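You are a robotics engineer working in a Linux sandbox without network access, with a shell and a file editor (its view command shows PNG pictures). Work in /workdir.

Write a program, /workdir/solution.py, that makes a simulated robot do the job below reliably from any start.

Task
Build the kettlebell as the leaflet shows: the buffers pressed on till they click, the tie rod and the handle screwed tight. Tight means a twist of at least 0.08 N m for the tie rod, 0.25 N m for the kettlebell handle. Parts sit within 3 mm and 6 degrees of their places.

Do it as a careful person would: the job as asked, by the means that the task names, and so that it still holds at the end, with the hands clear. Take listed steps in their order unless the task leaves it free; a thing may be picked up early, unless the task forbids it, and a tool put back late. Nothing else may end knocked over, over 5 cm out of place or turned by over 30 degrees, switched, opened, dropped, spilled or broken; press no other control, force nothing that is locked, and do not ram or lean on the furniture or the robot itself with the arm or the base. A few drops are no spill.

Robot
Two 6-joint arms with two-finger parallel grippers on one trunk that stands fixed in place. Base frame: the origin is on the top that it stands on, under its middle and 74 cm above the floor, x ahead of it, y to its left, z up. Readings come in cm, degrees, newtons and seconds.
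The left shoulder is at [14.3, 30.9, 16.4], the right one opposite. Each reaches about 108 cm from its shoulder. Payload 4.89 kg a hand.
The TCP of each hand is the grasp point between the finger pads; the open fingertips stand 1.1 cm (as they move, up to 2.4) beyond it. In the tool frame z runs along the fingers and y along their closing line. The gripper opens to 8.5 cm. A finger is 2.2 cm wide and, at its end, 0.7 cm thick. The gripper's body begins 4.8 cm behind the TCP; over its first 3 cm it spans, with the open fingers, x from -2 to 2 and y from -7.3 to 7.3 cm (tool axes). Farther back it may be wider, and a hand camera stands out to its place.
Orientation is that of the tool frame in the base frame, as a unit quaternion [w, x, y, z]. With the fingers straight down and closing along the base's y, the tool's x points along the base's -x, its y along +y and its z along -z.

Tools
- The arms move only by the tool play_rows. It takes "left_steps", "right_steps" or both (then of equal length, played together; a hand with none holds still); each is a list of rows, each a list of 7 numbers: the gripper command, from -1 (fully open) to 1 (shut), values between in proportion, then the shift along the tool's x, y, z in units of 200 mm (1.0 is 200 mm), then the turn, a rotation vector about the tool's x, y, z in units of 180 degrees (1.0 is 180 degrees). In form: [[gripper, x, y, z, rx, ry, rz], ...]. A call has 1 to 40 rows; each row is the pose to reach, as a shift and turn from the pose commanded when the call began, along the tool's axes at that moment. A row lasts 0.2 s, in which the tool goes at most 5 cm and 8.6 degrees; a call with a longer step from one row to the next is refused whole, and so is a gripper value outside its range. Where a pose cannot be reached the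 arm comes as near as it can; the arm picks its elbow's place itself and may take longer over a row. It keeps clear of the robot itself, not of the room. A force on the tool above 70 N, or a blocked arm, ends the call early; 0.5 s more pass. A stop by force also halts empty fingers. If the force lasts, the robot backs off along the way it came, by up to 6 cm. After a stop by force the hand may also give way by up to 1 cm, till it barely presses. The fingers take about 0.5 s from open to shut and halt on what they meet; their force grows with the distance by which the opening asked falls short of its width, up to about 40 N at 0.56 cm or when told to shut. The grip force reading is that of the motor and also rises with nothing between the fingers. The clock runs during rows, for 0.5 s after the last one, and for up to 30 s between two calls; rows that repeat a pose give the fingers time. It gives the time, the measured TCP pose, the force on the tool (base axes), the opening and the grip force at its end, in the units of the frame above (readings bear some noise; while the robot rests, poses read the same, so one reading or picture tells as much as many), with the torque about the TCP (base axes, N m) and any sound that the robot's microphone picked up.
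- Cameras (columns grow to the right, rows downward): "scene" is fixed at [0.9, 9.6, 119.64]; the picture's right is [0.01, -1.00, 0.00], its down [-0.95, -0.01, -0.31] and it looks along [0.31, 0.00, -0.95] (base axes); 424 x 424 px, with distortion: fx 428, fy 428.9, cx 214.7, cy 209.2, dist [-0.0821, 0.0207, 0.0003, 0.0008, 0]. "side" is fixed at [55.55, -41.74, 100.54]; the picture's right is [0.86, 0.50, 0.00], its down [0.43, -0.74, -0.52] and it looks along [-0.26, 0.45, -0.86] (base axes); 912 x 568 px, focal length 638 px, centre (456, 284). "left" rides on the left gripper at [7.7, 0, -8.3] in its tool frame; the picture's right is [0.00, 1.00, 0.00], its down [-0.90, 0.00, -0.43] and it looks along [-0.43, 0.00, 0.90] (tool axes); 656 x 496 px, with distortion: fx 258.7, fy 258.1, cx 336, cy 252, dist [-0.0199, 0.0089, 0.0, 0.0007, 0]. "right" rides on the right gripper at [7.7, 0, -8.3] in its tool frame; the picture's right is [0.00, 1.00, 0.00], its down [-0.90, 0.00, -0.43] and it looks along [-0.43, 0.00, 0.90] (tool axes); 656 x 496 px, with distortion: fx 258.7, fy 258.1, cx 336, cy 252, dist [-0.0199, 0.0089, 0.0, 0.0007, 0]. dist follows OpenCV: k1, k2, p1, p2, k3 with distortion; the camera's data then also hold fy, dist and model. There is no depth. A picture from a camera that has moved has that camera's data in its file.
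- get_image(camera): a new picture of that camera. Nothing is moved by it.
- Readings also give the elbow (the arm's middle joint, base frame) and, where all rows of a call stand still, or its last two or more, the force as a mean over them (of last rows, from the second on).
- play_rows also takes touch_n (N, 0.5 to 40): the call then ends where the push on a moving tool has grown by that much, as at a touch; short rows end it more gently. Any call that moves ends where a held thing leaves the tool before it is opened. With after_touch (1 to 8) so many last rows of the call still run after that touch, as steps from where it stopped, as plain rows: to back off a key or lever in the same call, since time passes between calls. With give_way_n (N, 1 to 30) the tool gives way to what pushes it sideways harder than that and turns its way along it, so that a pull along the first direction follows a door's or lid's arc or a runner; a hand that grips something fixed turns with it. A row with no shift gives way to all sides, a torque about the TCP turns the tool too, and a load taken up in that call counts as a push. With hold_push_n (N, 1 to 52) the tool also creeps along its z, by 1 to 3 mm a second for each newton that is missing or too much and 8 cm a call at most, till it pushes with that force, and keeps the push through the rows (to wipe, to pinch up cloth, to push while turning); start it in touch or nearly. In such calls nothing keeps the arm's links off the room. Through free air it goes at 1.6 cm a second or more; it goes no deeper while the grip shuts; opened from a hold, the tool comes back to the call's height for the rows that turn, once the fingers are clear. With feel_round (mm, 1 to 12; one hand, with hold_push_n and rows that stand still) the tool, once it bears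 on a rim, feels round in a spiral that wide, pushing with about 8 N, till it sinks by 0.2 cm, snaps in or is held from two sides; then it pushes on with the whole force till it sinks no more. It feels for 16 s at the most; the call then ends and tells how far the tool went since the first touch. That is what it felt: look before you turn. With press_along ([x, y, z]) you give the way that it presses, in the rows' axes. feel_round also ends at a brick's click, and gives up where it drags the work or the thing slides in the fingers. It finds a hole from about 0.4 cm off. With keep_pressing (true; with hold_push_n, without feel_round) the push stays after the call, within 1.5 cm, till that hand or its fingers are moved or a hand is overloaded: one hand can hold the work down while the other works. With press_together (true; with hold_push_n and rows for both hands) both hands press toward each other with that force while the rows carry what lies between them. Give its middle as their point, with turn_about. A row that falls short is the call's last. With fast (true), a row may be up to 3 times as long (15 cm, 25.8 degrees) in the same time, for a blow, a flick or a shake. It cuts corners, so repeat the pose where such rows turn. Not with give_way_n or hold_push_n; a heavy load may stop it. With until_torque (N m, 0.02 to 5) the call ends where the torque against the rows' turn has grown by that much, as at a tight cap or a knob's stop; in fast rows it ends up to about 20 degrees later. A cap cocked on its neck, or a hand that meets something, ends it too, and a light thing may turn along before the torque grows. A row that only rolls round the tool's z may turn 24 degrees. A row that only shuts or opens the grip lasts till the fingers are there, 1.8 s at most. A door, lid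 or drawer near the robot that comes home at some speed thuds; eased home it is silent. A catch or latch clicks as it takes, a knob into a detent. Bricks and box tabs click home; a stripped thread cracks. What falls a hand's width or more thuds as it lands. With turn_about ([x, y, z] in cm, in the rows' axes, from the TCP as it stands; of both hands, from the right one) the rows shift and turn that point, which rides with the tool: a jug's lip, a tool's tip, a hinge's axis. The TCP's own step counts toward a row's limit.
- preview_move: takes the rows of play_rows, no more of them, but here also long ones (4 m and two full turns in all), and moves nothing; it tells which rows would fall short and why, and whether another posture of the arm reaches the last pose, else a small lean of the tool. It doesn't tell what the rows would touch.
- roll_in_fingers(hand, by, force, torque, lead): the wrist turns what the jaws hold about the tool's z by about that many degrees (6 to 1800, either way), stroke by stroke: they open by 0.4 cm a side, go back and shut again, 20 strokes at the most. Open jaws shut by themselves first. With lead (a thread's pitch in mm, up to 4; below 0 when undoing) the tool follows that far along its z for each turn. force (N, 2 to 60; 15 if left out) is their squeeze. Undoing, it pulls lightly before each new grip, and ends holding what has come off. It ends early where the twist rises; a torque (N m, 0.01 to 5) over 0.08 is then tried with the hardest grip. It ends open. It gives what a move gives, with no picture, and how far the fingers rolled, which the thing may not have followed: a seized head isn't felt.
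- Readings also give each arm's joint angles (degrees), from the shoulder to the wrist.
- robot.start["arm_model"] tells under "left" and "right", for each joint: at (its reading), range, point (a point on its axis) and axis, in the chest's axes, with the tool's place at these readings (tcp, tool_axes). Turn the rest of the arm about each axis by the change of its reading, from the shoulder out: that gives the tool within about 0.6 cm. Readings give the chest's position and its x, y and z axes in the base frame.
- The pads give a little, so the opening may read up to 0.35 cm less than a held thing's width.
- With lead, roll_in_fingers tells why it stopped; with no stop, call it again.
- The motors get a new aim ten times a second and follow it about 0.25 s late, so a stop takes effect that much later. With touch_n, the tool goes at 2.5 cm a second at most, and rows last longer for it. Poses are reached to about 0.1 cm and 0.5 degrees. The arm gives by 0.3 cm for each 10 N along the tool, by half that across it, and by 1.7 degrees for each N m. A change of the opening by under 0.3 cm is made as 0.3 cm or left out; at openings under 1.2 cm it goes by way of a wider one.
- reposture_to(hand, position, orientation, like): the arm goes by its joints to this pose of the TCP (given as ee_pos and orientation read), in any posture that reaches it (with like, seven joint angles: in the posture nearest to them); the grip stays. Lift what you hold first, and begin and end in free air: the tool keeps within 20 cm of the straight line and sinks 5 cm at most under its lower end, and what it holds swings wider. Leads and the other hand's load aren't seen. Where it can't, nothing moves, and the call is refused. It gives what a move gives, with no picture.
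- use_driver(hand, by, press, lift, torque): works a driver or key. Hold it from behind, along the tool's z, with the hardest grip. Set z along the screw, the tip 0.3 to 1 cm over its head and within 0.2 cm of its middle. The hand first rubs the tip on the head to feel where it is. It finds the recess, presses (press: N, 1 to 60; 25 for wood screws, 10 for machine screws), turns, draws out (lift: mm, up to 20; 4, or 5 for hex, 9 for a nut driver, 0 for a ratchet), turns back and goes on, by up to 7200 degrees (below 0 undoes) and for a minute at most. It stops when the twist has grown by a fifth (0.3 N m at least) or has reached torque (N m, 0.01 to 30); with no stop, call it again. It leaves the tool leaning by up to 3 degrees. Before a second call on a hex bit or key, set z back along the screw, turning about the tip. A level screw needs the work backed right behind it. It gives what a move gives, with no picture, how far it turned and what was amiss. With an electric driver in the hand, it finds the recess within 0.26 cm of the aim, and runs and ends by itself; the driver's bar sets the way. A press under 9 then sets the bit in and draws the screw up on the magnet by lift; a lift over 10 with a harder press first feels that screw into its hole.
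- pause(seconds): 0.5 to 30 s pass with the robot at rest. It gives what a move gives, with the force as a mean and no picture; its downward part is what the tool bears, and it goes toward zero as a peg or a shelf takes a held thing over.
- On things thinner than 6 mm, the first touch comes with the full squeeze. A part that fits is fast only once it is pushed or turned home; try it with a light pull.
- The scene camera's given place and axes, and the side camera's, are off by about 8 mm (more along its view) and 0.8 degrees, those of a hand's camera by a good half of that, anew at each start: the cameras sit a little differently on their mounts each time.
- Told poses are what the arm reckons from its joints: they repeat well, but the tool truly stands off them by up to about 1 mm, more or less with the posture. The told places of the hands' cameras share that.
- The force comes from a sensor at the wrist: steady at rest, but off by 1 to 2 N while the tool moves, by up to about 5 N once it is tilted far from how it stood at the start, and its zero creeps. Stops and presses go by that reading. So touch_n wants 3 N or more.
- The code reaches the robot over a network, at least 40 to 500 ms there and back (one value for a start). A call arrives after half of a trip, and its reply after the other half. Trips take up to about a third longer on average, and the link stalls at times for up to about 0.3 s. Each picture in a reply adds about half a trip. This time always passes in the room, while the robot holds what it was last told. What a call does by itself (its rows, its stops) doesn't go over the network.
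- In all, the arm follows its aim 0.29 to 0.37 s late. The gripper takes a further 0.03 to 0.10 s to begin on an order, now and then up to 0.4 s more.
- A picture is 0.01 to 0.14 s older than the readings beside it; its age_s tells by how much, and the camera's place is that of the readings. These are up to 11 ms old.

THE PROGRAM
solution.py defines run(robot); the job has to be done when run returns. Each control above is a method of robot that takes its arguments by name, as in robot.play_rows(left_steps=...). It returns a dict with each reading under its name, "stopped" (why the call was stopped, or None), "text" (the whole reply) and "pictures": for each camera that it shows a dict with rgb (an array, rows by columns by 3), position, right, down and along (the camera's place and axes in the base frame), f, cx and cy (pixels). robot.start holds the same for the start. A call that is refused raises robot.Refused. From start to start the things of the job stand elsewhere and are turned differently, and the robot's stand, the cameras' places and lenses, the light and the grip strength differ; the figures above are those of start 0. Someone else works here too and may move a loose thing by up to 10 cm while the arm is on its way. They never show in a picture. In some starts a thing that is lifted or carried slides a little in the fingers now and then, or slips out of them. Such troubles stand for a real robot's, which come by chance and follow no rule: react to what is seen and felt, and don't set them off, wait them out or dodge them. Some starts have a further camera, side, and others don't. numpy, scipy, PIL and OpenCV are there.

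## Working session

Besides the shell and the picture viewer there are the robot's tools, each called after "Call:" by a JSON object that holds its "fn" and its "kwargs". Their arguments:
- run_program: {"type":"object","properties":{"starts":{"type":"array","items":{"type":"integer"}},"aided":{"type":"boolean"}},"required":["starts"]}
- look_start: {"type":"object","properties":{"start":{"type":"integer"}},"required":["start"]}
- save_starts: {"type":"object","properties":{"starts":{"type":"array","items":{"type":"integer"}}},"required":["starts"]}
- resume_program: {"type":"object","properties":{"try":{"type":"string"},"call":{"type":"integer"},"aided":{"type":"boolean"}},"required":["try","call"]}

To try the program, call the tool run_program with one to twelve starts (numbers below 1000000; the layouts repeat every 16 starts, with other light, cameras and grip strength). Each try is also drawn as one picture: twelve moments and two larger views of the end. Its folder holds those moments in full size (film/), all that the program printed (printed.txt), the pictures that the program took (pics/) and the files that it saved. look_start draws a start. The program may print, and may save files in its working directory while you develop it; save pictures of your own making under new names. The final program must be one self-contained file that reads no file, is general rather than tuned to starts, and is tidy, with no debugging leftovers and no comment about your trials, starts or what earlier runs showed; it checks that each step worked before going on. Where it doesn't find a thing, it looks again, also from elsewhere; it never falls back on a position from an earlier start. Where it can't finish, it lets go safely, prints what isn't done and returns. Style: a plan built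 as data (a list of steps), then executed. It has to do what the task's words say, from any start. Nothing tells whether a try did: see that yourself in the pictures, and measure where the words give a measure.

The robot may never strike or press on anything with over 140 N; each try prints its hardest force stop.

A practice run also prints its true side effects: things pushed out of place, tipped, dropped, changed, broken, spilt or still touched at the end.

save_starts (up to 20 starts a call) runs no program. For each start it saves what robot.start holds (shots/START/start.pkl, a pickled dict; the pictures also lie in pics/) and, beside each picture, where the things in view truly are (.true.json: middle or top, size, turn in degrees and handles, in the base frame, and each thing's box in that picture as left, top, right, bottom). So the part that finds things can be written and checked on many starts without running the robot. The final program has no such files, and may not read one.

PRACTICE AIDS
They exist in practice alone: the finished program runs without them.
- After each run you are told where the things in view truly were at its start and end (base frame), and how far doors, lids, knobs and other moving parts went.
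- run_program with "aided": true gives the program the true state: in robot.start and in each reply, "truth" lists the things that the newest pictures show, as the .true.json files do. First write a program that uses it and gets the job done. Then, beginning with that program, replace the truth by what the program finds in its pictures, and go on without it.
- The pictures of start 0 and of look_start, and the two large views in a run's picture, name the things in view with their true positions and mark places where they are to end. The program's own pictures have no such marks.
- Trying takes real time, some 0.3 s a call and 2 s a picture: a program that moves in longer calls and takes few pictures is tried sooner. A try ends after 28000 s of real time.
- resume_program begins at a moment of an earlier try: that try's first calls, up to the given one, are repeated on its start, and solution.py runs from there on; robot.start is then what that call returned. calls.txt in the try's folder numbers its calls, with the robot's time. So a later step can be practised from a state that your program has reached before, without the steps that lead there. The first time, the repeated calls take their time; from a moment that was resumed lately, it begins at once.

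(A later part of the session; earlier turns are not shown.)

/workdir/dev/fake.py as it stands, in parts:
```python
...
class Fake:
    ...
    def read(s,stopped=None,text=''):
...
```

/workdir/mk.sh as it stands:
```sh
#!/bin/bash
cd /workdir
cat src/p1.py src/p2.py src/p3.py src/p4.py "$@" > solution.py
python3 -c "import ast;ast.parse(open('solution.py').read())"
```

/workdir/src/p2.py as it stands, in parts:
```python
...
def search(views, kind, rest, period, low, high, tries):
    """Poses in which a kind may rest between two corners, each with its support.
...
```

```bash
        self.unhold(giver)
        self.hold(taker, Thing(HANDLE, bar.inverse()))
        arms.move(giver, giver_back, step=2.5)
        return taker

    def watch(self, hand, point, facing):
        """Pictures of a point under the other hand, from both sides of a direction."""
        mover, views = self.mover, []
        for side in (-1, 1):
            ways = (mover.way(hand, [gaze(point, facing + side * swing, tilt, roll, 25)])
                    for swing in (25, 45) for tilt in (-50, -40) for roll in (0, 90, 180, 270))
            if mover.enter(ways, past=True):
                views.append(self.look(hand))
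        if not views:
            raise Setback("the handle cannot be watched")
        return views

    def swing(self, hand, angle, step, **options):
        """Turns the tool about the tie rod, following the thread."""
        start = Pose(self.base.p).inverse() @ self.arms.aim[hand]
        angles = np.linspace(0, angle, math.ceil(abs(angle) / step) + 1)[1:]
        poses = [upright(self.base.p + PITCH * each / 360 * Z, each) @ start for each in angles]
        return self.arms.play(hand, poses, free=False, **options)

    def begin_stroke(self, hand, grip, yaws, height):
        """Goes over the handle's seat, to a yaw from which half a turn is free; returns that seat."""
        def stroke(yaw):
            seat = upright(self.base.p + MANNERS[HANDLE].seat * Z, yaw)
            poses = [seat.raised(height), *(seat @ upright(0 * Z, -angle) for angle in (0, 90, 180))]
            return self.mover.way(hand, [pose @ grip for pose in poses], 5.0, [BASE], purpose=seat)

        way = self.mover.enter(map(stroke, yaws))
        if way is None:
            raise Stuck("the seat of the handle is out of reach")
        return way.purpose

    def start_handle(self):
        arms, manner = self.arms, MANNERS[HANDLE]
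        hand = self.fetch(HANDLE)
        if self.held[hand].pose.lean < 150:
            hand = self.hand_over(hand)
        facing = bearing(self.base.p - SHOULDER * MIRROR[OTHER[hand]])
        yaws = facing + np.array([70, 90, 110, 250, 270, 290])
        yaw = self.begin_stroke(hand, self.held[hand].pose.inverse(), yaws, manner.hover).yaw
        self.refind_base(self.on_assembly(self.look(hand)))
        seat = upright(self.base.p + manner.seat * Z, yaw)
        arms.move(hand, self.tool_for(hand, seat.raised(manner.hover)))
        views = self.watch(OTHER[hand], self.base.p + 21 * Z, facing)
        seen, _ = fit(views, self.assembly().outline, self.base, (0.2, 0.2, 0.1, 0, 0, 0))
        self.measure_grip(hand, views, seen.p - self.base.p)
        arms.move(hand, self.tool_for(hand, seat.raised(manner.entry + 0.5)))
        arms.line(hand, self.tool_for(hand, seat), step=0.25, touch_n=5, free=False)
        if self.height(hand, seat) > 0.95:
            self.feel_round(hand, 8)
        if self.height(hand, seat) > 0.95:
            arms.rise(hand, 3)
            raise Setback("the handle does not find the thread")
        self.swing(hand, -180, 6, hold_push_n=5)
        self.let_go(hand, manner.seat * Z, arms.pose(hand).yaw - self.base.yaw)
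        arms.rise(hand, 7)

    def twist_handle(self, hand):
        """One stroke from above the handle; returns whether it has come tight."""
        arms, manner, handle = self.arms, MANNERS[HANDLE], self.built[-1]
        grip, yaw = top_grip(HANDLE, 0).raised(0.3), (self.base @ handle.pose).yaw
        seat = self.begin_stroke(hand, grip, (yaw, yaw + 180), 7)
        arms.move(hand, seat @ grip, step=2, touch_n=8)
        resting = arms.torque(hand)[2]
        arms.jaws(hand, 0)
        if abs(arms.opening(hand) - manner.width) > 0.45:
            raise Setback("the fingers missed the handle's bar")
        if self.swing(hand, -180, 6, until_torque=0.25):
            for _ in range(12):
                if arms.torque(hand)[2] - resting > HANDLE_TWIST:
                    break
                self.swing(hand, -3, 1.5)
        tight = arms.torque(hand)[2] - resting > HANDLE_TWIST
        arms.jaws(hand, manner.width + manner.release)
        handle.pose = upright(handle.pose.p, arms.pose(hand).yaw - self.base.yaw)
        arms.rise(hand, 7)
        return tight

    def tighten_handle(self):
        hand = min(HANDS, key=lambda hand: length((self.arms.pose(hand).p - self.base.p)[:2]))
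        if not any(self.twist_handle(hand) for _ in range(16)):
            raise Stuck("the handle does not get tight")

    # ------------------------------------------------------------ when things go wrong

    def recover(self, place):
        """Brings the hands back into the open and, if something is amiss at a place, looks there."""
        arms = self.arms
        for hand in HANDS:
            if hand in self.held and arms.opening(hand) < 0.8:
                self.unhold(hand)
                place = arms.pose(hand).p
            if hand not in self.held and arms.grip[hand] == 1:
                arms.jaws(hand, min(arms.opening(hand) + 1.5, FULL_OPENING))
            if self.mover.slack(hand, arms.joints(hand))[0, -2:].min() < 0:
                arms.line(hand, approach(arms.aim[hand], 8)[0], step=2.5)
        for hand, thing in list(self.held.items()):
            if thing.kind not in (ROD, HANDLE):
                self.put_down(hand)
        if place is not None:
            self.look_round(place)

    def attempt(self, action, *arguments):
        setback = None
        for _ in range(6):
            try:
                if setback:
                    self.recover(setback.place)
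                return action(self, *arguments)
            except Setback as caught:
                setback = caught
                print("Trying again:", caught)
        raise Stuck(str(setback))

    def withdraw(self):
        for hand in HANDS:
            if hand in self.held:
                self.put_down(hand)


PLAN = [
    ("find the parts", Job.survey),
    ("put the carrier into the base", Job.insert_carrier),
    *[(f"put weight {k + 1} into the carrier", Job.insert_weight, k) for k in range(6)],
    *[(f"press buffer {k + 1} on its weight", Job.press_buffer, k) for k in range(6)],
    ("stand the tie rod in the carrier", Job.insert_rod),
    ("screw the tie rod tight", Job.screw_rod),
    ("put on the top shell", Job.close_shell),
    ("start the handle on the thread", Job.start_handle),
    ("screw the handle tight", Job.tighten_handle),
]


def run(robot):
    job = Job(robot)
    for done, (_, *step) in enumerate(PLAN):
        try:
            job.attempt(*step)
        except Stuck as reason:
            print(f"Stopped: {reason}. Not done: " + "; ".join(name for name, *_ in PLAN[done:]))
            break
    else:
        print("The kettlebell is built.")
    job.withdraw()
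EOF
python3 - <<'EOF'
s=open('/workdir/src/p3.py').read()
s=s.replace("    ARM_GAP, ROOM_GAP, THING_GAP, CLOSE_GAP = 1.5, 1.0, 2.0, 0.4\n","    ARM_GAP, ROOM_GAP, THING_GAP, CLOSE_GAP, HIGH_FLOOR = 1.5, 1.0, 2.0, 0.4, 18.0\n").replace("Room(), 18.0","Room(), self.HIGH_FLOOR")
s=s.replace("        if ends[1, :-2].min() < -0.5:\n            return None\n","""        if ends[1, :-2].min() < -0.5:
            return None
        if avoid is not None and ball_gaps(self.balls(hand, goal), avoid)[0] < self.ARM_GAP:
            return None
""")
open('/workdir/src/p3.py','w').write(s)
s=open('/workdir/dev/off.py').read()
s=s.replace("v=View(d['pic'],h,tools,mounts,scr);","v=View(d['pic'],h,tools,mounts).behind(scr);")
open('/workdir/dev/off.py','w').write(s)
s=open('/workdir/dev/hook.py').read()
s=s.replace("look_for_lost=None","look_round=None").replace("refind_base=lambda j, *a","refind_base=lambda j, *a").replace("choose_grip=None, ","")
s=s.replace('''    if callable(x): return "f"''','''    if isinstance(x, Way): return f"way {x.hand} {_f(x.poses[0])} m{x.merit:.1f}"
    if callable(x): return "f"''')
s=s.replace('_wrap(Mover, "travel")\n','''_travel = Mover.travel
def _travel2(self, hand, target, then=(), past=False):
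    try: _travel(self, hand, target, then, past)
    except NoWay as e:
        _log(f"NoWay {hand} {_f(target)} {e}"); raise
Mover.travel = _travel2
''')
open('/workdir/dev/hook.py','w').write(s)
EOF
cat > dev/fake.py <<'EOF'
"""Kinematic dry run of the whole plan on measured layouts, no vision."""
from t10 import *
class Fake:
    def __init__(s):
        s.P={'left':downward((39,40,35)),'right':downward((47,-20,32))};s.w={h:8.5 for h in HANDS};s.n=0;s.rows=0;s.start=s.read();s.job=None;s.want=2
    def read(s,stopped=None,text=''):
        r={'stopped':stopped,'text':text}
        for h,P in s.P.items():
            q=joints_for(h,P)
            if q is None:
                old=JOINT_RANGE.copy();JOINT_RANGE[:]=[[-170,-95,2,-66,5,-175],[170,112,164,273,170,175]];q=joints_for(h,P);JOINT_RANGE[:]=old
                assert q is not None,('unreachable',h,P.p,P.yaw,P.lean)
            r.update({h+'_ee_pos':P.p,h+'_orientation':np.roll(Rotation.from_matrix(P.R).as_quat(),1),h+'_joint angles':np.insert(q,2,0),h+'_width':s.w[h],h+'_force':[0,0,0],h+'_torque':[0,0,0]})
        return r
    def play_rows(s,**k):
        h='left' if 'left_steps' in k else 'right';rows=np.array(k[h+'_steps']);s.n+=1;s.rows+=len(rows);P=s.P[h];last=P
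        assert len(rows)<=40
        for r in rows:
            Q=P@Pose(20*r[1:4],turn(180*r[4:]));d,a=last.gap(Q);assert d<5 and a<8.6,(d,a);last=Q;s.P[h]=Q;s.read()
        if rows[0,0]<1: s.w[h]=(1-rows[0,0])/2*8.5
        elif h not in s.job.held: s.w[h]=s.want
        return s.read()
    def roll_in_fingers(s,**k): return s.read(text='rose to the torque')
class Dry(Job):
    def look(s,h): return None
    def refind(s,h,t):
        g=t.pose.inverse()@s.arms.pose(h);s.robot.want=jaw_width(t.kind,g)
    def on_assembly(s,v): pass
    def refind_base(s,v): pass
    def measure_grip(s,*a): s.robot.want=2.55
    def lower(s,h,seat,*a): s.arms.move(h,s.tool_for(h,seat))
    def press(s,h): return True
    def twist_handle(s,h): s.robot.want=2.55;Job.twist_handle(s,h);return True
    def look_round(s,p): s.looks_at(p)
    def put_down(s,h):
        t=s.held[h];Job.put_down(s,h);s.notes.append(f'relay {t.kind.name} {180-t.pose.lean:.0f}->lean{s.loose[-1].pose.lean:.0f}')
    def watch(s,*a):
        v=Job.watch(s,*a)
        if len(v)<2: s.notes.append('one watch')
        return v
import off
off.fit=lambda v,o,p,*a:(p,1)
def dry(s,change=None,steps=None):
    j=job_for(s);R=Fake();job=Dry(R);R.job=job;job.notes=[]
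    job.base,job.block,job.loose,job.mover.room,job.mover.floor=j.base,j.block,j.loose,j.mover.room,10
    fails=[0];tr=job.mover.travel
    def travel(*a,**k):
        try: tr(*a,**k)
        except NoWay: fails[0]+=1;raise
    job.mover.travel=travel
    if change: change(job)
    t=time.time();res='ok'
    for name,f,*a in steps or PLAN[1:]:
        try: getattr(job,f.__name__)(*a)
        except (Setback,Stuck,AssertionError) as e: res=f'FAIL {name}: {e!r} {getattr(e,"place","")}';break
    return job,f'{s} {res} calls {R.n} rows {R.rows} noway {fails[0]} {job.notes} {time.time()-t:.0f}s'
if __name__=='__main__':
    for s in map(int,sys.argv[1:] or range(16)): print(dry(s)[1],flush=True)
EOF
cd dev && export OMP_NUM_THREADS=1 OPENBLAS_NUM_THREADS=1 && (python3 fake.py 0 1 2 3 4 5 6 7 > o1.txt 2>&1 & python3 fake.py 8 9 10 11 12 13 14 15 > o2.txt 2>&1; wait); cut -c1-330 o1.txt o2.txt
```

```text
0 ok calls 257 rows 1358 noway 0 ['relay weight 15->lean0', 'relay weight 15->lean0', 'relay buffer 15->lean0', 'relay buffer 15->lean0'] 6s
1 ok calls 213 rows 1140 noway 1 [] 4s
2 FAIL press buffer 6 on its weight: Setback('the buffer is out of reach') [ 30.814 -18.645   0.59 ] calls 196 rows 988 noway 0 ['relay weight 15->lean0', 'relay weight 15->lean0', 'relay weight 15->lean0', 'relay weight 15->lean0', 'relay buffer 30->lean0'] 7s
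3 ok calls 223 rows 1178 noway 1 ['relay weight 15->lean0'] 4s
4 ok calls 228 rows 1272 noway 11 ['relay buffer 30->lean0'] 10s
5 ok calls 254 rows 1312 noway 150 ['relay weight 15->lean0', 'relay buffer 15->lean0', 'relay buffer 15->lean0', 'relay buffer 30->lean0'] 66s
6 ok calls 274 rows 1479 noway 11 ['relay weight 30->lean0', 'relay weight 30->lean0', 'relay buffer 15->lean0', 'relay buffer 15->lean0', 'relay buffer 15->lean0'] 10s
7 ok calls 237 rows 1209 noway 37 ['relay weight 15->lean0', 'relay weight 15->lean0'] 7s
8 ok calls 227 rows 1199 noway 0 ['relay buffer 45->lean0'] 5s
9 ok calls 230 rows 1243 noway 10 ['relay buffer 15->lean0'] 8s
10 ok calls 235 rows 1268 noway 3 ['relay buffer 15->lean0', 'relay buffer 15->lean0'] 5s
11 FAIL start the handle on the thread: NoWay('there is no free way') None calls 193 rows 932 noway 6 ['relay weight 30->lean0'] 7s
12 ok calls 237 rows 1201 noway 2 ['relay weight 15->lean0', 'relay weight 15->lean0'] 5s
13 ok calls 228 rows 1242 noway 0 ['relay weight 15->lean0', 'one watch'] 5s
14 FAIL start the handle on the thread: Setback('the handle is out of reach') [ 22.46  -51.461   1.726] calls 201 rows 968 noway 0 ['relay weight 15->lean0', 'relay buffer 15->lean0'] 4s
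15 ok calls 249 rows 1350 noway 24 ['relay weight 30->lean0', 'relay buffer 15->lean0', 'relay buffer 30->lean0'] 23s
```

```bash
cd /workdir && ./mk.sh dev/hook.py
```

```text
(no output)
```

Call:
{"fn": "run_program", "kwargs": {"starts": [0,1,3,4]}}

```text
start 0: the program ran to its end; ended at 1212 s after 524 calls; force stops 0; side effects: none; picture: runs/019_start0/film.png
truly, at the start (base frame, cm): kettlebell base middle [28.9, 9.8, 3.3], turned 11.0 degrees; weight carrier middle [35.7, 37.5, 2.8], turned -114.0 degrees; steel weight middle [9.7, 13.5, 3.8], turned -171.0 degrees; steel weight middle [7.4, 28.4, 3.8], turned -151.0 degrees; steel weight middle [21.2, 46.7, 3.8], turned -27.0 degrees; steel weight middle [33.4, 49.7, 3.8], turned 128.0 degrees; steel weight middle [25.1, 24.8, 3.8], turned -177.0 degrees; steel weight middle [38.6, 56.5, 3.8], turned -100.0 degrees; top shell middle [36.4, -18.4, 5.0], turned -88.0 degrees; rubber buffer middle [43.0, 17.4, 0.6], turned 137.0 degrees; rubber buffer middle [19.0, -8.2, 0.6], turned -120.0 degrees; rubber buffer middle [37.5, -4.5, 0.6], turned 34.0 degrees; rubber buffer middle [12.5, -2.8, 0.6], turned 15.0 degrees; rubber buffer middle [13.8, 4.4, 0.6], turned -145.0 degrees; rubber buffer middle [44.9, 6.4, 0.6], turned -37.0 degrees; tie rod middle [30.5, -3.5, 8.2], turned -90.0 degrees
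truly, at the end (base frame, cm): kettlebell base middle [28.9, 9.8, 3.3], turned 11.0 degrees; weight carrier middle [28.9, 9.8, 5.2], turned -109.0 degrees; steel weight middle [32.9, 10.6, 6.2], turned -85.0 degrees; steel weight middle [27.5, 5.9, 6.2], turned 175.0 degrees; steel weight middle [31.6, 6.7, 6.2], turned -78.0 degrees; steel weight middle [24.9, 9.0, 6.2], turned 51.0 degrees; steel weight middle [30.2, 13.7, 6.2], turned 62.0 degrees; steel weight middle [26.2, 12.9, 6.2], turned 122.0 degrees; top shell middle [28.9, 9.8, 10.9], turned 0.0 degrees; rubber buffer middle [32.9, 10.6, 9.9], turned -166.0 degrees; rubber buffer middle [30.2, 13.7, 9.9], turned -17.0 degrees; rubber buffer middle [24.9, 9.0, 9.9], turned 107.0 degrees; rubber buffer middle [31.6, 6.7, 9.9], turned -49.0 degrees; rubber buffer middle [27.5, 5.9, 9.9], turned 137.0 degrees; rubber buffer middle [26.2, 12.9, 9.9], turned -28.0 degrees; tie rod middle [28.9, 9.8, 9.2], turned -78.0 degrees
Trying again: stopped in row 4 (right hand): the held thing left the tool; the commanded pose is now the measured one
Trying again: the shell is not where it was
The kettlebell is built.
calls 524 cpu 33

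start 1: the program ran to its end; ended at 743 s after 375 calls; force stops 0; side effects: none; picture: runs/019_start1/film.png
truly, at the start (base frame, cm): kettlebell base middle [38.0, 4.0, 3.3], turned -75.0 degrees; weight carrier middle [39.3, 22.7, 2.8], turned -84.0 degrees; steel weight middle [38.5, 56.4, 3.8], turned 38.0 degrees; steel weight middle [49.5, 40.4, 3.8], turned -144.0 degrees; steel weight middle [26.7, 20.4, 3.8], turned 114.0 degrees; steel weight middle [43.7, 47.8, 3.8], turned -131.0 degrees; steel weight middle [31.0, 47.0, 3.8], turned 157.0 degrees; steel weight middle [12.2, 8.9, 3.8], turned 105.0 degrees; top shell middle [38.5, -22.7, 5.0], turned -119.0 degrees; rubber buffer middle [28.2, 34.7, 0.6], turned 148.0 degrees; rubber buffer middle [10.3, 18.0, 0.6], turned -119.0 degrees; rubber buffer middle [18.9, 8.0, 0.6], turned -132.0 degrees; rubber buffer middle [18.5, -3.2, 0.6], turned 151.0 degrees; rubber buffer middle [5.4, -17.8, 0.6], turned -116.0 degrees; rubber buffer middle [22.6, -31.9, 0.6], turned 157.0 degrees; tie rod middle [30.5, -8.5, 8.2], turned -90.0 degrees
truly, at the end (base frame, cm): kettlebell base middle [38.0, 4.0, 3.3], turned -75.0 degrees; weight carrier middle [38.0, 4.0, 5.2], turned -74.0 degrees; steel weight middle [39.1, 0.0, 6.2], turned -37.0 degrees; steel weight middle [40.8, 6.9, 6.2], turned 111.0 degrees; steel weight middle [34.0, 5.0, 6.2], turned -166.0 degrees; steel weight middle [35.1, 1.0, 6.2], turned -175.0 degrees; steel weight middle [42.0, 3.0, 6.2], turned 132.0 degrees; steel weight middle [36.9, 7.9, 6.2], turned 50.0 degrees; top shell middle [38.5, -22.7, 5.0], turned -119.0 degrees; rubber buffer middle [28.2, 34.7, 0.6], turned 148.0 degrees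; rubber buffer middle [10.3, 18.0, 0.6], turned -119.0 degrees; rubber buffer middle [36.9, 7.9, 9.9], turned 139.0 degrees; rubber buffer middle [40.8, 6.9, 9.9], turned -115.0 degrees; rubber buffer middle [5.4, -17.8, 0.6], turned -116.0 degrees; rubber buffer middle [34.0, 5.0, 9.9], turned 145.0 degrees; tie rod middle [30.5, -8.5, 8.2], turned -90.0 degrees
Trying again: stopped in row 10 (left hand): the held thing left the tool; the commanded pose is now the measured one
Trying again: the weight lies the other way round
Trying again: the fingers met something at the buffer
Trying again: the fingers met something at the buffer
Trying again: the fingers met something at the buffer
Trying again: the fingers met something at the buffer
Trying again: the fingers met something at the buffer
Trying again: the fingers met something at the buffer
Trying again: the fingers met something at the buffer
Stopped: the fingers met something at the buffer. Not done: press buffer 4 on its weight; press buffer 5 on its weight; press buffer 6 on its weight; stand the tie rod in the carrier; screw the tie rod tight; put on the top shell; start the handle on the thread; screw the handle tight
calls 375 cpu 34

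start 3: the program ran to its end; ended at 1594 s after 646 calls; force stops 0; side effects: none; picture: runs/019_start3/film.png
truly, at the start (base frame, cm): kettlebell base middle [36.9, -6.6, 3.3], turned -93.0 degrees; weight carrier middle [36.1, 12.5, 2.8], turned -19.0 degrees; steel weight middle [25.5, 31.3, 3.8], turned -64.0 degrees; steel weight middle [19.2, -0.6, 3.8], turned 114.0 degrees; steel weight middle [25.2, 46.7, 3.8], turned 55.0 degrees; steel weight middle [9.4, -6.2, 3.8], turned -149.0 degrees; steel weight middle [23.5, 23.4, 3.8], turned 44.0 degrees; steel weight middle [45.8, 33.3, 3.8], turned -57.0 degrees; top shell middle [41.5, -30.0, 5.0], turned -90.0 degrees; rubber buffer middle [16.6, -16.4, 0.6], turned -67.0 degrees; rubber buffer middle [17.2, -22.5, 0.6], turned -66.0 degrees; rubber buffer middle [17.7, -27.8, 0.6], turned -113.0 degrees; rubber buffer middle [22.8, -20.0, 0.6], turned -2.0 degrees; rubber buffer middle [24.5, -12.0, 0.6], turned 179.0 degrees; rubber buffer middle [28.9, -30.4, 0.6], turned -154.0 degrees; tie rod middle [30.5, -18.5, 8.2], turned -90.0 degrees
truly, at the end (base frame, cm): kettlebell base middle [36.9, -6.6, 3.3], turned -93.0 degrees; weight carrier middle [36.8, -6.6, 5.2], turned -33.0 degrees; steel weight middle [40.5, -4.7, 6.2], turned 52.0 degrees; steel weight middle [36.6, -10.7, 6.2], turned -78.0 degrees; steel weight middle [37.1, -2.5, 6.2], turned 12.0 degrees; steel weight middle [33.2, -8.5, 6.2], turned -121.0 degrees; top shell middle [36.9, -6.7, 10.9], turned -93.0 degrees; rubber buffer middle [37.1, -2.5, 9.9], turned 8.0 degrees; rubber buffer middle [33.2, -8.5, 9.9], turned -115.0 degrees; rubber buffer middle [36.6, -10.7, 9.9], turned -10.0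 degrees; rubber buffer middle [40.3, -8.8, 9.9], turned -100.0 degrees; rubber buffer middle [33.4, -4.4, 9.9], turned -140.0 degrees; rubber buffer middle [40.5, -4.7, 9.9], turned 137.0 degrees; tie rod middle [36.9, -6.6, 9.2], turned -92.0 degrees; kettlebell handle middle [36.9, -6.6, 21.5], turned 126.0 degrees; leaflet middle [61.9, -7.0, 13.3], turned -91.0 degrees
Trying again: stopped in row 5 (right hand): the held thing left the tool; the commanded pose is now the measured one
Trying again: stopped in row 13 (right hand): the held thing left the tool; the commanded pose is now the measured one
Trying again: stopped in row 5 (left hand): the held thing left the tool; the commanded pose is now the measured one
Trying again: the weight lies the other way round
Trying again: the weight is not where it was
Trying again: the buffer is not where it was
The kettlebell is built.
calls 646 cpu 159

start 4: the program ran to its end; ended at 1234 s after 457 calls; force stops 0; side effects: none; picture: runs/019_start4/film.png
truly, at the start (base frame, cm): kettlebell base middle [39.9, 8.2, 3.3], turned -98.0 degrees; weight carrier middle [29.0, 40.7, 2.8], turned 97.0 degrees; steel weight middle [52.3, 40.6, 3.8], turned -36.0 degrees; steel weight middle [18.6, 28.0, 3.8], turned 150.0 degrees; steel weight middle [37.9, 54.7, 3.8], turned 38.0 degrees; steel weight middle [52.8, 52.6, 3.8], turned -158.0 degrees; steel weight middle [26.5, 14.2, 3.8], turned 142.0 degrees; steel weight middle [24.7, 2.1, 3.8], turned -12.0 degrees; top shell middle [33.7, -17.9, 5.0], turned -178.0 degrees; rubber buffer middle [3.5, 7.5, 0.6], turned 101.0 degrees; rubber buffer middle [14.9, -14.5, 0.6], turned 179.0 degrees; rubber buffer middle [46.0, -4.8, 0.6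], turned -124.0 degrees; rubber buffer middle [27.9, 28.7, 0.6], turned -86.0 degrees; rubber buffer middle [14.6, 5.6, 0.6], turned 166.0 degrees; rubber buffer middle [19.4, -21.9, 0.6], turned 176.0 degrees; tie rod middle [30.5, -3.5, 8.2], turned -90.0 degrees
truly, at the end (base frame, cm): kettlebell base middle [39.9, 8.2, 3.3], turned -98.0 degrees; weight carrier middle [40.0, 8.2, 5.2], turned 142.0 degrees; steel weight middle [36.8, 10.7, 6.2], turned -45.0 degrees; steel weight middle [40.6, 12.2, 6.2], turned 53.0 degrees; steel weight middle [36.2, 6.6, 6.2], turned 78.0 degrees; steel weight middle [43.8, 9.7, 6.2], turned -161.0 degrees; steel weight middle [43.2, 5.7, 6.2], turned -45.0 degrees; top shell middle [40.0, 8.3, 10.9], turned 143.0 degrees; rubber buffer middle [43.2, 5.7, 9.9], turned -21.0 degrees; rubber buffer middle [40.6, 12.2, 9.9], turned 142.0 degrees; rubber buffer middle [39.4, 4.1, 9.9], turned -84.0 degrees; rubber buffer middle [43.8, 9.7, 9.9], turned -147.0 degrees; rubber buffer middle [36.2, 6.6, 9.9], turned -155.0 degrees; rubber buffer middle [36.8, 10.7, 9.9], turned -102.0 degrees; tie rod middle [39.9, 8.2, 9.2], turned -101.0 degrees; kettlebell handle middle [39.9, 8.2, 21.5], turned -158.0 degrees
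Trying again: stopped in row 5 (right hand): the held thing left the tool; the commanded pose is now the measured one
The kettlebell is built.
calls 457 cpu 28
```

```bash
cd /workdir && cat > dev/dig.py <<'EOF'
import sys,re,glob
for run in sys.argv[1:]:
  for d in sorted(glob.glob(f'/workdir/runs/{run}*')):
    L=open(d+'/log.txt').read().split('\n');print('##',d.split('/')[-1]);step='';fn=[];hs=[];cl=[];kind=''
    for i,l in enumerate(L):
        s=l.strip()
        if s.startswith('====='): step=' '.join(s.split()[1:-2]).replace(',)',')').replace(' ()','')
        m=re.match(r'=\s+height (\S+)',s)
        if m: hs.append(m[1])
        if 'snap' in s and s.startswith('#'):
            F=lambda x:re.search(r'F\[.*?(\S+)\s*\]',x)[1];cl.append(F(L[i-1]) if 'F[' in L[i-1] else '?')
        if s.startswith('#') and ('left the tool' in s or 'feel_round' in s or 'blocked' in s or '70 N' in s or ('heard' in s and 'snap' not in s)): print('  ',step,re.sub(r' F\[.*T\[.*?\]','',s)[:150].replace('stopped in ','').replace('the held thing left the tool; the comman','LEFT'))
        if s.startswith('TEXT') and 'roll' not in L[i-1] and 'lead' not in L[i-1]: print('      ',s[5:260])
        if s.startswith('!') and not L[i-1].strip().startswith('!') and 'left the tool' not in s: print('  ',step,s[:100],'| after',[re.match(r'#\d+',x.strip())[0] for x in L[:i] if x.strip().startswith('#')][-1])
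        if s.startswith('> look_round') or s=='> survey' and step!='survey': print('     ',s[:60])
    print('   heights',' '.join(hs),'| before click',' '.join(cl),'| noway',sum('NoWay' in l for l in L),'| survey calls',next((l.split()[-1] for l in L if 'insert_carrier' in l),None))
EOF
python3 dev/dig.py 019
```

```text
## 019_start0
   insert_weight (5) #184 t340 R 4r  [32.06 39.87 18.97] y-60.0 l14.8 w0.0 row 4 (right hand): the held thing left the tool; the comma ['heard: thud']
      > look_round [32.06 39.87 18.97]
   press_buffer (0) #240 t468 L 2r {'hold_push_n': 8, 'feel_round': 4, 'press_along': [-0.007541528053549368, 0.0013985479531018396, 0.9999705842764776]} [32.98 10.52 12.
       left joints allow a turn about the tool's z of: [120.0, -220.0] | the left tool went since the first touch: [-0.02, 0.03, -0.38]
   press_buffer (2) #282 t552 R 2r {'hold_push_n': 8, 'feel_round': 4, 'press_along': [-0.0013353392222294278, -0.0009923549695957476, 0.9999986160494297]} [26.23 12.97 1
       right joints allow a turn about the tool's z of: [160.0, -190.0] | the right tool went since the first touch: [0.03, 0.05, -0.39]
   press_buffer (3) #302 t599 R 2r {'hold_push_n': 8, 'feel_round': 4, 'press_along': [0.0020870915156283127, 0.0015923413478211462, 0.9999965542430818]} [24.79  9.08 12.
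       right joints allow a turn about the tool's z of: [220.0, -130.0] | the right tool went since the first touch: [0.0, 0.05, -0.36]
   close_shell ! Setback the shell is not where it was | after #418
      > look_round [ 36.26 -18.32   5.  ]
   heights 0.00 0.02 0.03 0.11 0.08 0.06 0.03 0.14 0.14 0.12 0.12 -0.04 0.12 -0.07 0.06 | before click ? 19.2 ? ? 0.8 25.1 | noway 12 | survey calls 54
## 019_start1
   insert_weight (4) #153 t277 L 11r  [41.43 32.25 22.57] y-73.7 l0.2 w0.0 row 10 (left hand): the held thing left the tool; the comma ['heard: thud']
      > look_round [41.43 32.25 22.57]
   insert_weight (5) ! Setback the weight lies the other way round | after #196
   press_buffer (0) #245 t467 L 2r {'hold_push_n': 8, 'feel_round': 4, 'press_along': [-0.008858390559216757, -0.0004927455937845159, 0.9999606422847257]} [41.01  6.94 12
       left joints allow a turn about the tool's z of: [340.0, -10.0] | the left tool went since the first touch: [0.1, 0.0, 0.01]
   press_buffer (1) #266 t516 L 2r {'hold_push_n': 8, 'feel_round': 4, 'press_along': [-0.003936751557023768, -0.005982422893661291, 0.9999743559729418]} [37.05  7.93 12.
       left joints allow a turn about the tool's z of: [220.0, -120.0] | the left tool went since the first touch: [0.09, 0.01, 0.01]
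   press_buffer (2) ! Setback the fingers met something at the buffer | after #276
      > look_round [  5.42 -17.81   0.59]
   press_buffer (2) #300 t594 L 2r {'hold_push_n': 8, 'feel_round': 4, 'press_along': [-0.0052153006497342655, 0.0023626277876335113, 0.9999836091802058]} [34.09  4.99 12
       left joints allow a turn about the tool's z of: [280.0, -60.0] | the left tool went since the first touch: [0.04, -0.03, -0.03]
   press_buffer (3) ! Setback the fingers met something at the buffer | after #310
      > look_round [28.23 34.71  0.59]
   press_buffer (3) ! Setback the fingers met something at the buffer | after #323
      > look_round [28.24 34.71  0.59]
   press_buffer (3) ! Setback the fingers met something at the buffer | after #336
      > look_round [28.24 34.73  0.59]
   press_buffer (3) ! Setback the fingers met something at the buffer | after #349
      > look_round [28.21 34.73  0.59]
   press_buffer (3) ! Setback the fingers met something at the buffer | after #362
      > look_round [28.22 34.73  0.59]
   press_buffer (3) ! Setback the fingers met something at the buffer | after #375
   heights -0.03 0.02 0.06 0.13 0.01 0.06 0.07 0.17 0.17 0.16 | before click 23.8 ? ? | noway 21 | survey calls 55
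## 019_start3
   insert_weight (2) #117 t228 R 6r  [25.57 31.2  16.43] y-0.1 l0.3 w0.0 row 5 (right hand): the held thing left the tool; the comma
      > look_round [25.57 31.2  16.43]
   insert_weight (5) #206 t407 R 18r  [42.56  2.23 23.72] y-91.1 l0.4 w0.0 row 13 (right hand): the held thing left the tool; the comm ['heard: thud']
      > look_round [42.56  2.23 23.72]
   insert_weight (5) #240 t479 L 17r  [46.91 18.94 20.93] y-156.3 l16.0 w0.0 row 5 (left hand): LEFT ['heard: thud']
      > look_round [46.91 18.94 20.93]
      > survey
   insert_weight (5) ! Setback the weight lies the other way round | after #280
   insert_weight (5) ! Setback the weight is not where it was | after #299
      > look_round [41.03 12.89  1.69]
      > survey
   press_buffer (2) ! Setback the buffer is not where it was | after #433
      > look_round [ 17.72 -27.81   0.59]
   press_buffer (2) #459 t1031 L 2r {'hold_push_n': 8, 'feel_round': 4, 'press_along': [-0.005789703875292331, -0.001247773392311661, 0.9999824610414912]} [33.41 -4.36 12
       left joints allow a turn about the tool's z of: [270.0, -70.0] | the left tool went since the first touch: [-0.02, -0.04, -0.37]
   press_buffer (5) #522 t1159 R 2r {'hold_push_n': 8, 'feel_round': 4, 'press_along': [-0.0030811781678912473, -0.00272253344494561, 0.9999915470406431]} [40.3  -8.84 12
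       right joints allow a turn about the tool's z of: [200.0, -140.0] | the right tool went since the first touch: [-0.03, 0.0, -0.36]
   heights -0.03 0.02 -0.05 0.03 0.02 0.04 -0.04 0.15 0.14 0.16 0.15 0.34 0.14 -0.18 0.05 | before click 22.5 ? ? 16. 7.5 ? | noway 24 | survey calls 54
## 019_start4
   press_buffer (0) #201 t453 L 2r {'hold_push_n': 8, 'feel_round': 4, 'press_along': [-0.0030513727957628186, -0.005555513285159205, 0.9999799124963462]} [43.85  9.6  12
       left joints allow a turn about the tool's z of: [130.0, -210.0] | the left tool went since the first touch: [0.11, -0.09, -0.39]
   press_buffer (3) #262 t589 R 2r {'hold_push_n': 8, 'feel_round': 4, 'press_along': [-0.004650582670812233, 0.0005404901239312432, 0.9999890399155619]} [36.13  6.6  12.
       right joints allow a turn about the tool's z of: [240.0, -100.0] | the right tool went since the first touch: [0.03, -0.07, 0.02]
   press_buffer (4) #282 t642 R 2r {'hold_push_n': 8, 'feel_round': 4, 'press_along': [-0.005558450582684848, 0.00314827087740982, 0.9999795958006354]} [39.4   4.14 12.04
       right joints allow a turn about the tool's z of: [300.0, -40.0] | the right tool went since the first touch: [0.06, -0.02, 0.0]
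   press_buffer (5) #298 t677 R 5r  [20.3  13.18  4.86] y-149.6 l30.6 w0.0 row 5 (right hand): the held thing left the tool; the comma
      > look_round [20.3  13.18  4.86]
   press_buffer (5) #327 t750 R 2r {'hold_push_n': 8, 'feel_round': 4, 'press_along': [-0.0015391861447904007, -0.0028200466674742127, 0.999994839108085]} [43.48  5.69 12
       right joints allow a turn about the tool's z of: [180.0, -160.0] | the right tool went since the first touch: [0.27, -0.09, -0.45]
   close_shell #372 t985 R 2r {'hold_push_n': 14, 'feel_round': 4, 'press_along': [-0.006106346417042134, 0.0027151041470173296, 0.9999776701221418]} [39.94  8.3  16
       right joints allow a turn about the tool's z of: [90.0, -250.0] | the right tool went since the first touch: [0.0, -0.08, -2.56] | stopped in row 2 (right hand): it sank and bears again, or is held from two sides; the commanded pose is now the measured on
   heights 0.00 -0.00 0.07 0.06 0.08 -0.03 -0.00 0.16 0.39 0.14 0.14 0.17 0.22 -0.17 0.02 | before click ? 8. ? ? 23. ? | noway 11 | survey calls 56
```

```bash
cd /workdir && awk '/===== screw_rod/{p=1} p' runs/019_start4/log.txt | grep -v "adjust" | awk '/===== tighten/{c++} {n+=c} n<12 || /until_torque|===|Setback/ {print}' | cut -c1-215 | sed 's/  */ /g'; tail -12 runs/019_start4/log.txt | cut -c1-150
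```

```text
===== screw_rod () call 348
#349 t793 R 5r [40.01 8.21 22.53] y52.2 l0.3 w2.48 F[ 0.1 -0.5 -0.7] T[0.13 0.01 0.01] 
#350 t795 R 2r [40.01 8.21 22.52] y52.2 l0.3 w4.0 F[-0.1 -0.6 -0.7] T[ 0.13 -0.02 0.01] 
#351 t799 R 5r {'touch_n': 5} [40.04 8.21 15.59] y52.2 l0.3 w4.0 F[-0.2 -0.2 0.1] T[ 0.05 -0.06 0.05] 
#352 t860 R 0r {'hand': 'right', 'by': 1080, 'force': 15, 'torque': 0.14, 'lead': 1.5} [39.95 8.24 15.12] y-107.7 l0.6 w2.28 F[ 0.1 -1. 0.2] T[0.14 0. 0.03] 
 TEXT fingers rolled: 1060.0 | strokes: 7
#353 t928 R 0r {'hand': 'right', 'by': 1080, 'force': 15, 'torque': 0.14, 'lead': 1.5} [39.92 8.22 14.68] y-108.3 l0.4 w2.28 F[-0.4 -0.6 0.3] T[ 0.08 -0.08 0.01] 
 TEXT fingers rolled: 1080.0 | strokes: 7
#354 t948 R 0r {'hand': 'right', 'by': 1080, 'force': 15, 'torque': 0.14, 'lead': 1.5} [39.93 8.23 14.68] y57.0 l0.3 w2.28 F[-0.2 -0.3 0.1] T[ 0.04 -0.05 0.01] the twist at the wrist rose to the torque asked for 
 TEXT fingers rolled: 1.0 | strokes: 2 | stopped: the twist at the wrist rose to the torque asked for
#355 t949 R 2r [39.93 8.23 14.68] y57.0 l0.3 w4.0 F[-0.2 0. 0. ] T[-0.01 -0.04 0.01] 
#356 t951 R 4r [39.9 8.23 21.64] y57.0 l0.3 w4.0 F[ 0.2 0. -0.3] T[ 0.01 -0.01 0. ] 
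===== close_shell () call 356
> bring shell [0. 0. 5.9] range(0, 360, 30) None
 > pick [shell<[ 33.65 -17.84 0. ] yaw 0.0 lean 0.0>]
 #357 t954 R 9r [ 33.51 -17.8 21.89] y-0.2 l0.3 w4.0 F[ 0.6 0.1 -0.1] T[0. 0.05 0.02] 
 #358 t956 R 2r [ 33.52 -17.79 21.88] y-0.2 l0.3 w6.4 F[0.8 0. 0. ] T[0.01 0.07 0.01] 
 > refind right shell<[ 33.65 -17.84 0. ] yaw 0.0 lean 0.0>
 #359 LOOK v86 right
 = shell<[ 33.7 -17.87 0. ] yaw 0.0 lean 0.0> (0.1s)
 #360 t958 R 2r [ 33.74 -17.81 21.89] y-0.2 l0.3 w6.4 F[0.4 0.3 0. ] T[-0.02 0.01 0.01] 
 #361 t964 R 7r {'touch_n': 5} [ 33.63 -17.85 10.87] y-0.2 l0.4 w6.4 F[0.3 0. 0.1] T[0.01 0.04 0.02] 
 > refind right shell<[ 33.7 -17.87 0. ] yaw 0.0 lean 0.0>
 #362 LOOK v87 right
 = shell<[ 33.69 -17.92 0. ] yaw 0.0 lean 0.0> (0.1s)
 #363 t967 R 2r [ 33.61 -17.85 10.88] y-0.1 l0.4 w4.2 F[-0.6 -0.5 0.3] T[ 0.1 -0.03 0.1 ] 
 #364 t969 R 6r [ 33.69 -17.89 21.89] y-0.2 l0.4 w4.2 F[ 0. -0.7 -4.9] T[ 0.1 -0.03 0. ] 
 = right (0.2s)
 #365 t972 R 8r [46.99 2.79 30.57] y-38.1 l0.4 w4.2 F[-0.1 -0.8 -4.4] T[ 0.12 -0.03 0.01] 
 #366 LOOK v88 right
 > refind_base v88
 = <[39.97 8.33 0. ] yaw 22.4 lean 0.0> (0.0s)
 > measure_grip right [v88]
 = shell<[-0.07 -0.07 10.81] yaw 179.9 lean 179.7> (0.0s)
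 #367 t975 R 3r [39.96 8.37 30.48] y-37.6 l0.4 w4.2 F[-0.1 -0.9 -4.4] T[ 0.11 -0.04 0.02] 
 = [right, <[39.97 8.33 5.9 ] yaw -37.5 lean 0.0>] (0.4s)
> lower right <[39.97 8.33 5.9 ] yaw -37.5 lean 0.0> 10 0.35
 #368 t977 R 5r [39.95 8.39 20.88] y-37.6 l0.3 w4.2 F[ 0.1 -0.1 -4.6] T[ 0.02 0. -0.02] 
 #369 LOOK v89 right
 > measure_grip right [v89]
 = shell<[-0.09 -0.06 10.82] yaw 179.9 lean 179.6> (0.0s)
 #370 t979 R 2r [39.95 8.39 20.89] y-37.6 l0.3 w4.2 F[ 0.3 -0.2 -4.4] T[ 0.02 0.03 -0.03] 
 #371 t981 R 14r {'touch_n': 10} [39.94 8.38 19.33] y-37.6 l0.3 w4.2 F[-0.5 -0.8 -3.7] T[ 0.02 -0.04 -0.01] stopped in row 6 (right hand): the force on the tool changed by as muc 
 #372 t985 R 2r {'hold_push_n': 14, 'feel_round': 4, 'press_along': [-0.006106346417042134, 0.0027151041470173296, 0.9999776701221418]} [39.94 8.3 16.74] y-37.4 l0.6 w4.2 F[-0.6 -3.9 -4.4] T[ 0.08 -0.09 -0.01] st
 TEXT right joints allow a turn about the tool's z of: [90.0, -250.0] | the right tool went since the first touch: [0.0, -0.08, -2.56] | stopped in row 2 (right hand): it sank and bears again, or is held from tw
 = height 0.02 (0.1s)
> let_go right [0. 0. 5.9]
 #373 t987 R 2r [39.94 8.29 16.77] y-37.4 l0.4 w6.04 F[ 0.5 -0.3 0.3] T[0.04 0.04 0.02] 
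#374 t989 R 4r [39.94 8.28 23.81] y-37.4 l0.4 w6.04 F[-0.4 0.1 -0.1] T[ 0. -0.1 -0.01] 
===== start_handle () call 374
> pick [handle<[ 28.85 -35.92 2.4 ] yaw 88.1 lean 96.4>]
 #375 t992 R 10r [ 13.68 -15.33 33.86] y-35.5 l0.3 w6.04 F[0.6 0. 0.2] T[0. 0.05 0. ] 
 #376 t997 L 20r [ 31.58 -36.01 14.13] y-92.3 l6.1 w3.44 F[-0.1 -0.8 -0.1] T[ 0.15 -0.02 0.01] 
 #377 t999 L 2r [ 31.61 -36.01 14.14] y-92.3 l6.2 w5.24 F[-0.1 -0.9 0.1] T[ 0.16 -0.02 0. ] 
 > refind left handle<[ 28.85 -35.92 2.4 ] yaw 88.1 lean 96.4>
 #378 LOOK v90 left
 = handle<[ 28.91 -36.06 2.4 ] yaw 88.0 lean 96.4> (0.0s)
 #379 t1001 L 2r [ 31.77 -36.16 14.19] y-92.3 l6.2 w5.24 F[ 0.1 -1.1 0.3] T[0.18 0. 0. ] 
 #380 t1007 L 7r {'touch_n': 5} [ 30.5 -36.12 3.15] y-92.3 l6.2 w5.24 F[-0.4 -0.7 0.7] T[ 0.14 -0.09 0.02] 
 > refind left handle<[ 28.91 -36.06 2.4 ] yaw 88.0 lean 96.4>
 #381 LOOK v91 left
 = handle<[ 28.94 -36.03 2.4 ] yaw 87.9 lean 96.4> (0.0s)
 #382 t1010 L 2r [ 30.5 -36.12 3.2 ] y-92.2 l6.5 w3.08 F[ 0.4 -1.6 0.7] T[0.19 0. 0. ] 
 #383 t1012 L 6r [ 31.7 -36.11 14.16] y-92.2 l6.7 w3.08 F[ 0.1 -1.2 -5.1] T[ 0.19 0.22 -0.01] 
 = left (0.1s)
> hand_over left
 #384 t1016 L 11r [ 38.15 -30.31 15.75] y-149.9 l44.8 w3.08 F[ 0.6 -2. -5.1] T[0.41 0.14 0.1 ] 
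 #385 t1017 R 2r [ 13.7 -15.32 33.85] y-35.4 l0.4 w5.04 F[ 0.5 -0.1 0. ] T[-0.01 0.05 0. ] 
 #386 t1021 R 11r [ 35.2 -24.44 42.93] y-102.3 l26.7 w5.04 F[-0.2 -0.1 -0.4] T[ 0.04 -0.03 -0.01] 
 #387 t1024 R 11r [ 45.24 -42.46 28.52] y-149.9 l44.8 w5.04 F[-0.5 0.4 -1.9] T[0.16 0.01 0. ] 
 #388 LOOK v92 left
 #389 LOOK v93 right
 > measure_grip left [v92, v93]
 = handle<[-0.02 -1.53 0.89] yaw -0.5 lean 89.9> (0.1s)
 #390 t1027 R 2r [ 45.26 -42.45 28.51] y-149.3 l45.3 w5.04 F[-0.2 0.6 -1.7] T[0.12 0.03 0.05] 
 #391 t1032 R 6r {'touch_n': 5} [ 41.66 -36.36 21.48] y-149.3 l45.3 w5.04 F[ 0.3 -0.2 -1.9] T[0.24 0.07 0.06] 
 #392 t1034 R 2r [ 41.67 -36.39 21.48] y-149.4 l45.3 w2.56 F[ 1.3 -2.6 -1.3] T[0.59 0.19 0.15] 
 #393 t1036 L 2r [ 38.12 -30.29 15.78] y-149.9 l44.9 w4.96 F[ 0.2 -1.7 0.2] T[0.23 0. 0.11] 
 #394 t1038 L 5r [ 34.64 -24.29 22.71] y-149.9 l44.9 w4.96 F[ 0.1 -1.6 0.2] T[ 0.22 -0.01 0.11] 
 = right (0.7s)
#395 t1041 L 11r [ 53. -18.9 65.67] y-134.9 l68.3 w4.96 F[ 0.4 -1.7 -0.2] T[ 0.12 -0.06 0.12] 
#396 t1045 L 11r [ 46.25 3.38 100.4 ] y-119.9 l90.0 w4.96 F[ 1.1 -2.7 0.8] T[ 0.08 -0.01 0.25] 
#397 t1049 R 15r [ 47.47 -17.36 24.56] y-35.1 l21.3 w2.56 F[ 0. -0.4 -5.5] T[ 0.03 -0.1 -0.03] 
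#398 t1053 R 15r [39.98 8.27 30.35] y65.3 l0.3 w2.56 F[ 0.5 -0.1 -5.1] T[0.02 0.04 0.02] 
#399 LOOK v94 right
> refind_base v94
 = <[39.85 8.25 0. ] yaw 22.4 lean 0.0> (0.0s)
#400 t1055 R 2r [39.87 8.28 30.3 ] y65.1 l0.2 w2.56 F[ 0.7 -0.7 -5. ] T[0.11 0.05 0.02] 
> watch left [39.85 8.25 21. ] -44.75
 NoWay left <[44. 19.01 33.79] yaw -179.8 lean 140.0> there is no free way
 #401 t1058 L 12r [56.8 14.69 56.9 ] y-69.1 l38.3 w4.96 F[ 0.2 -1.5 0.3] T[0.22 0.04 0.11] 
 #402 t1062 L 12r [44.02 21.07 31.74] y0.2 l50.2 w4.96 F[ 1. -1.4 -0.2] T[ 0.17 0.05 -0.06] 
 #403 LOOK v95 left
 NoWay left <[32.77 10.79 36.49] yaw 160.2 lean 140.0> there is no free way
 NoWay left <[32.33 8.22 36.49] yaw -179.8 lean 140.0> there is no free way
 NoWay left <[28.32 7.93 33.79] yaw 70.2 lean 140.0> there is no free way
 NoWay left <[29.13 4.01 33.79] yaw 90.2 lean 140.0> there is no free way
 NoWay left <[26.39 8.62 31.73] yaw 70.2 lean 130.0> there is no free way
 NoWay left <[29.75 8.21 34.95] yaw -179.8 lean 130.0> there is no free way
 NoWay left <[30.35 11.66 34.95] yaw 160.2 lean 130.0> there is no free way
 #404 t1070 L 19r [27.02 3.98 31.73] y-89.7 l50.1 w4.96 F[ 0.3 -1.6 -0.1] T[0.17 0. 0.16] 
 #405 LOOK v96 left
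 = [v95, v96] (2.9s)
> measure_grip right [v95, v96] [ 0.18 -0.09 -0.01]
 = handle<[ 0.13 0.17 10.65] yaw -0.2 lean 179.5> (0.1s)
#406 t1073 R 2r [39.93 8.37 28.39] y65.1 l0.4 w2.56 F[-0.3 -0.2 -4.9] T[ 0.05 -0.08 0.02] 
#407 t1076 R 9r {'touch_n': 5} [39.96 8.24 26.94] y65.1 l0.3 w2.56 F[-2.5 -3.3 -5. ] T[ 0.08 -0.06 0.02] stopped in row 8 (right hand): the force on the tool changed by as muc 
#408 t1083 R 30r {'hold_push_n': 5} [39.88 8.18 26.88] y-115.3 l0.4 w2.56 F[ 4.5 1. -0.5] T[0.04 0.1 0.05] 
> let_go right [ 0. 0. 15.75] 42.31
 #409 t1085 R 2r [39.9 8.18 26.87] y-115.4 l0.4 w5.0 F[ 0.4 -0.8 -0.2] T[0.11 0.04 0. ] 
#410 t1086 R 4r [39.75 8.18 33.73] y-114.9 l0.4 w5.0 F[-0.1 -0.6 -0.2] T[ 0.09 -0.03 0. ] 
===== tighten_handle () call 410
#411 t1089 L 8r [13.1 2.71 40.03] y-94.6 l0.3 w4.96 F[ 0.5 -1.5 0.4] T[0.24 0.05 0.02] 
#412 t1093 R 12r [39.72 8.19 33.66] y-19.3 l0.3 w5.0 F[ 0. -0.7 0.7] T[ 0.1 -0.02 0.01] 
#413 t1096 R 12r [39.83 8.26 33.57] y64.7 l0.3 w5.0 F[ 0. -1.1 -0.2] T[ 0.16 -0.01 0.01] 
#414 t1100 R 5r {'touch_n': 8} [39.87 8.3 26.6 ] y64.6 l0.3 w5.0 F[ 0. -0.5 0.2] T[ 0.06 -0.01 0.03] 
#415 t1103 R 2r [39.92 8.23 26.64] y64.6 l0.2 w2.56 F[2.6 1.2 0.8] T[ 0.09 -0.04 0.01] 
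#416 t1110 R 30r {'until_torque': 0.25} [39.88 8.18 26.55] y-115.4 l0.4 w2.56 F[ 2.9 -1.7 0. ] T[-0.13 -0.15 0.07] 
#417 t1111 R 2r [39.82 8.24 26.55] y-115.5 l0.2 w5.0 F[-0.1 0.1 0. ] T[ 0. -0.04 0.02] 
#418 t1113 R 4r [39.8 8.2 33.53] y-115.4 l0.2 w5.0 F[ 0.1 0.1 -0.6] T[0.01 0. 0.03] 
#419 t1117 R 12r [39.87 8.32 33.56] y-19.5 l0.2 w5.0 F[ 0. -0.7 -0.8] T[ 0.1 -0.03 -0.01] 
#420 t1120 R 12r [39.86 8.18 33.58] y64.6 l0.1 w5.0 F[-0.2 -0.4 0.1] T[ 0.06 -0.07 0.01] 
#423 t1133 R 30r {'until_torque': 0.25} [39.89 8.24 26.55] y-115.8 l0.2 w2.56 F[ 3.2 -3.6 0.4] T[0.14 0.02 0.03] 
#430 t1158 R 30r {'until_torque': 0.25} [39.87 8.22 26.58] y-115.9 l0.2 w2.56 F[ 3.5 -3.1 -0.1] T[0.08 0.08 0.07] 
#437 t1181 R 30r {'until_torque': 0.25} [39.89 8.23 26.57] y-116.1 l0.2 w2.56 F[ 2.7 -3. 0.2] T[ 0.09 -0.04 0.05] 
#444 t1205 R 30r {'until_torque': 0.25} [39.92 8.22 26.58] y-116.1 l0.1 w2.56 F[ 0.2 -0.3 0.1] T[-0.02 -0.07 0.03] 
#451 t1224 R 30r {'until_torque': 0.25} [39.93 8.2 26.65] y32.5 l0.2 w2.56 F[ 0.4 -0.9 0.4] T[ 0.08 -0.01 -0.26] stopped in row 6 (right hand): the torque grew by the amount asked; th 
#447 t1212 R 12r  [39.86  8.23 33.59] y-20.3 l0.1 w5.0 F[-0.2 -0.5  0.4] T[ 0.08 -0.05  0.01]  
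#448 t1216 R 12r  [39.86  8.24 33.67] y64.1 l0.2 w5.0 F[ 0.  -0.3 -0.6] T[ 0.04 -0.03 -0.02]  
#449 t1220 R 5r {'touch_n': 8} [39.87  8.26 26.64] y64.1 l0.2 w5.0 F[-0.3 -0.3  0.3] T[ 0.03 -0.07  0.  ]  
#450 t1222 R 2r  [39.92  8.24 26.68] y64.1 l0.3 w2.56 F[ 0.4 -0.8  0.4] T[ 0.04 -0.06 -0.01]  
#451 t1224 R 30r {'until_torque': 0.25} [39.93  8.2  26.65] y32.5 l0.2 w2.56 F[ 0.4 -0.9  0.4] T[ 0.08 -0.01 -0.26] stopped in row 6 (right hand): the
#452 t1226 R 2r  [39.94  8.19 26.65] y30.4 l0.2 w2.56 F[-0.4 -0.8  0.7] T[0.18 0.02 0.33]  
#453 t1227 R 2r  [39.94  8.19 26.65] y27.5 l0.2 w2.56 F[ 0.3 -0.6  0.6] T[0.05 0.01 0.37]  
#454 t1229 R 2r  [39.94  8.19 26.65] y24.8 l0.3 w2.56 F[ 0.4 -0.4  0.4] T[0.   0.07 0.37]  
#455 t1230 R 2r  [39.94  8.19 26.65] y21.8 l0.3 w2.56 F[ 0.4 -0.1  0. ] T[ 0.02 -0.08  0.43]  
#456 t1232 R 2r  [39.94  8.2  26.63] y21.1 l0.3 w5.0 F[-0.1 -0.2  0.1] T[ 0.01 -0.03  0.05]  
#457 t1234 R 4r  [39.9   8.21 33.65] y21.1 l0.3 w5.0 F[-0.3 -0.2  0. ] T[ 0.03 -0.07  0.02]  
> withdraw 
```

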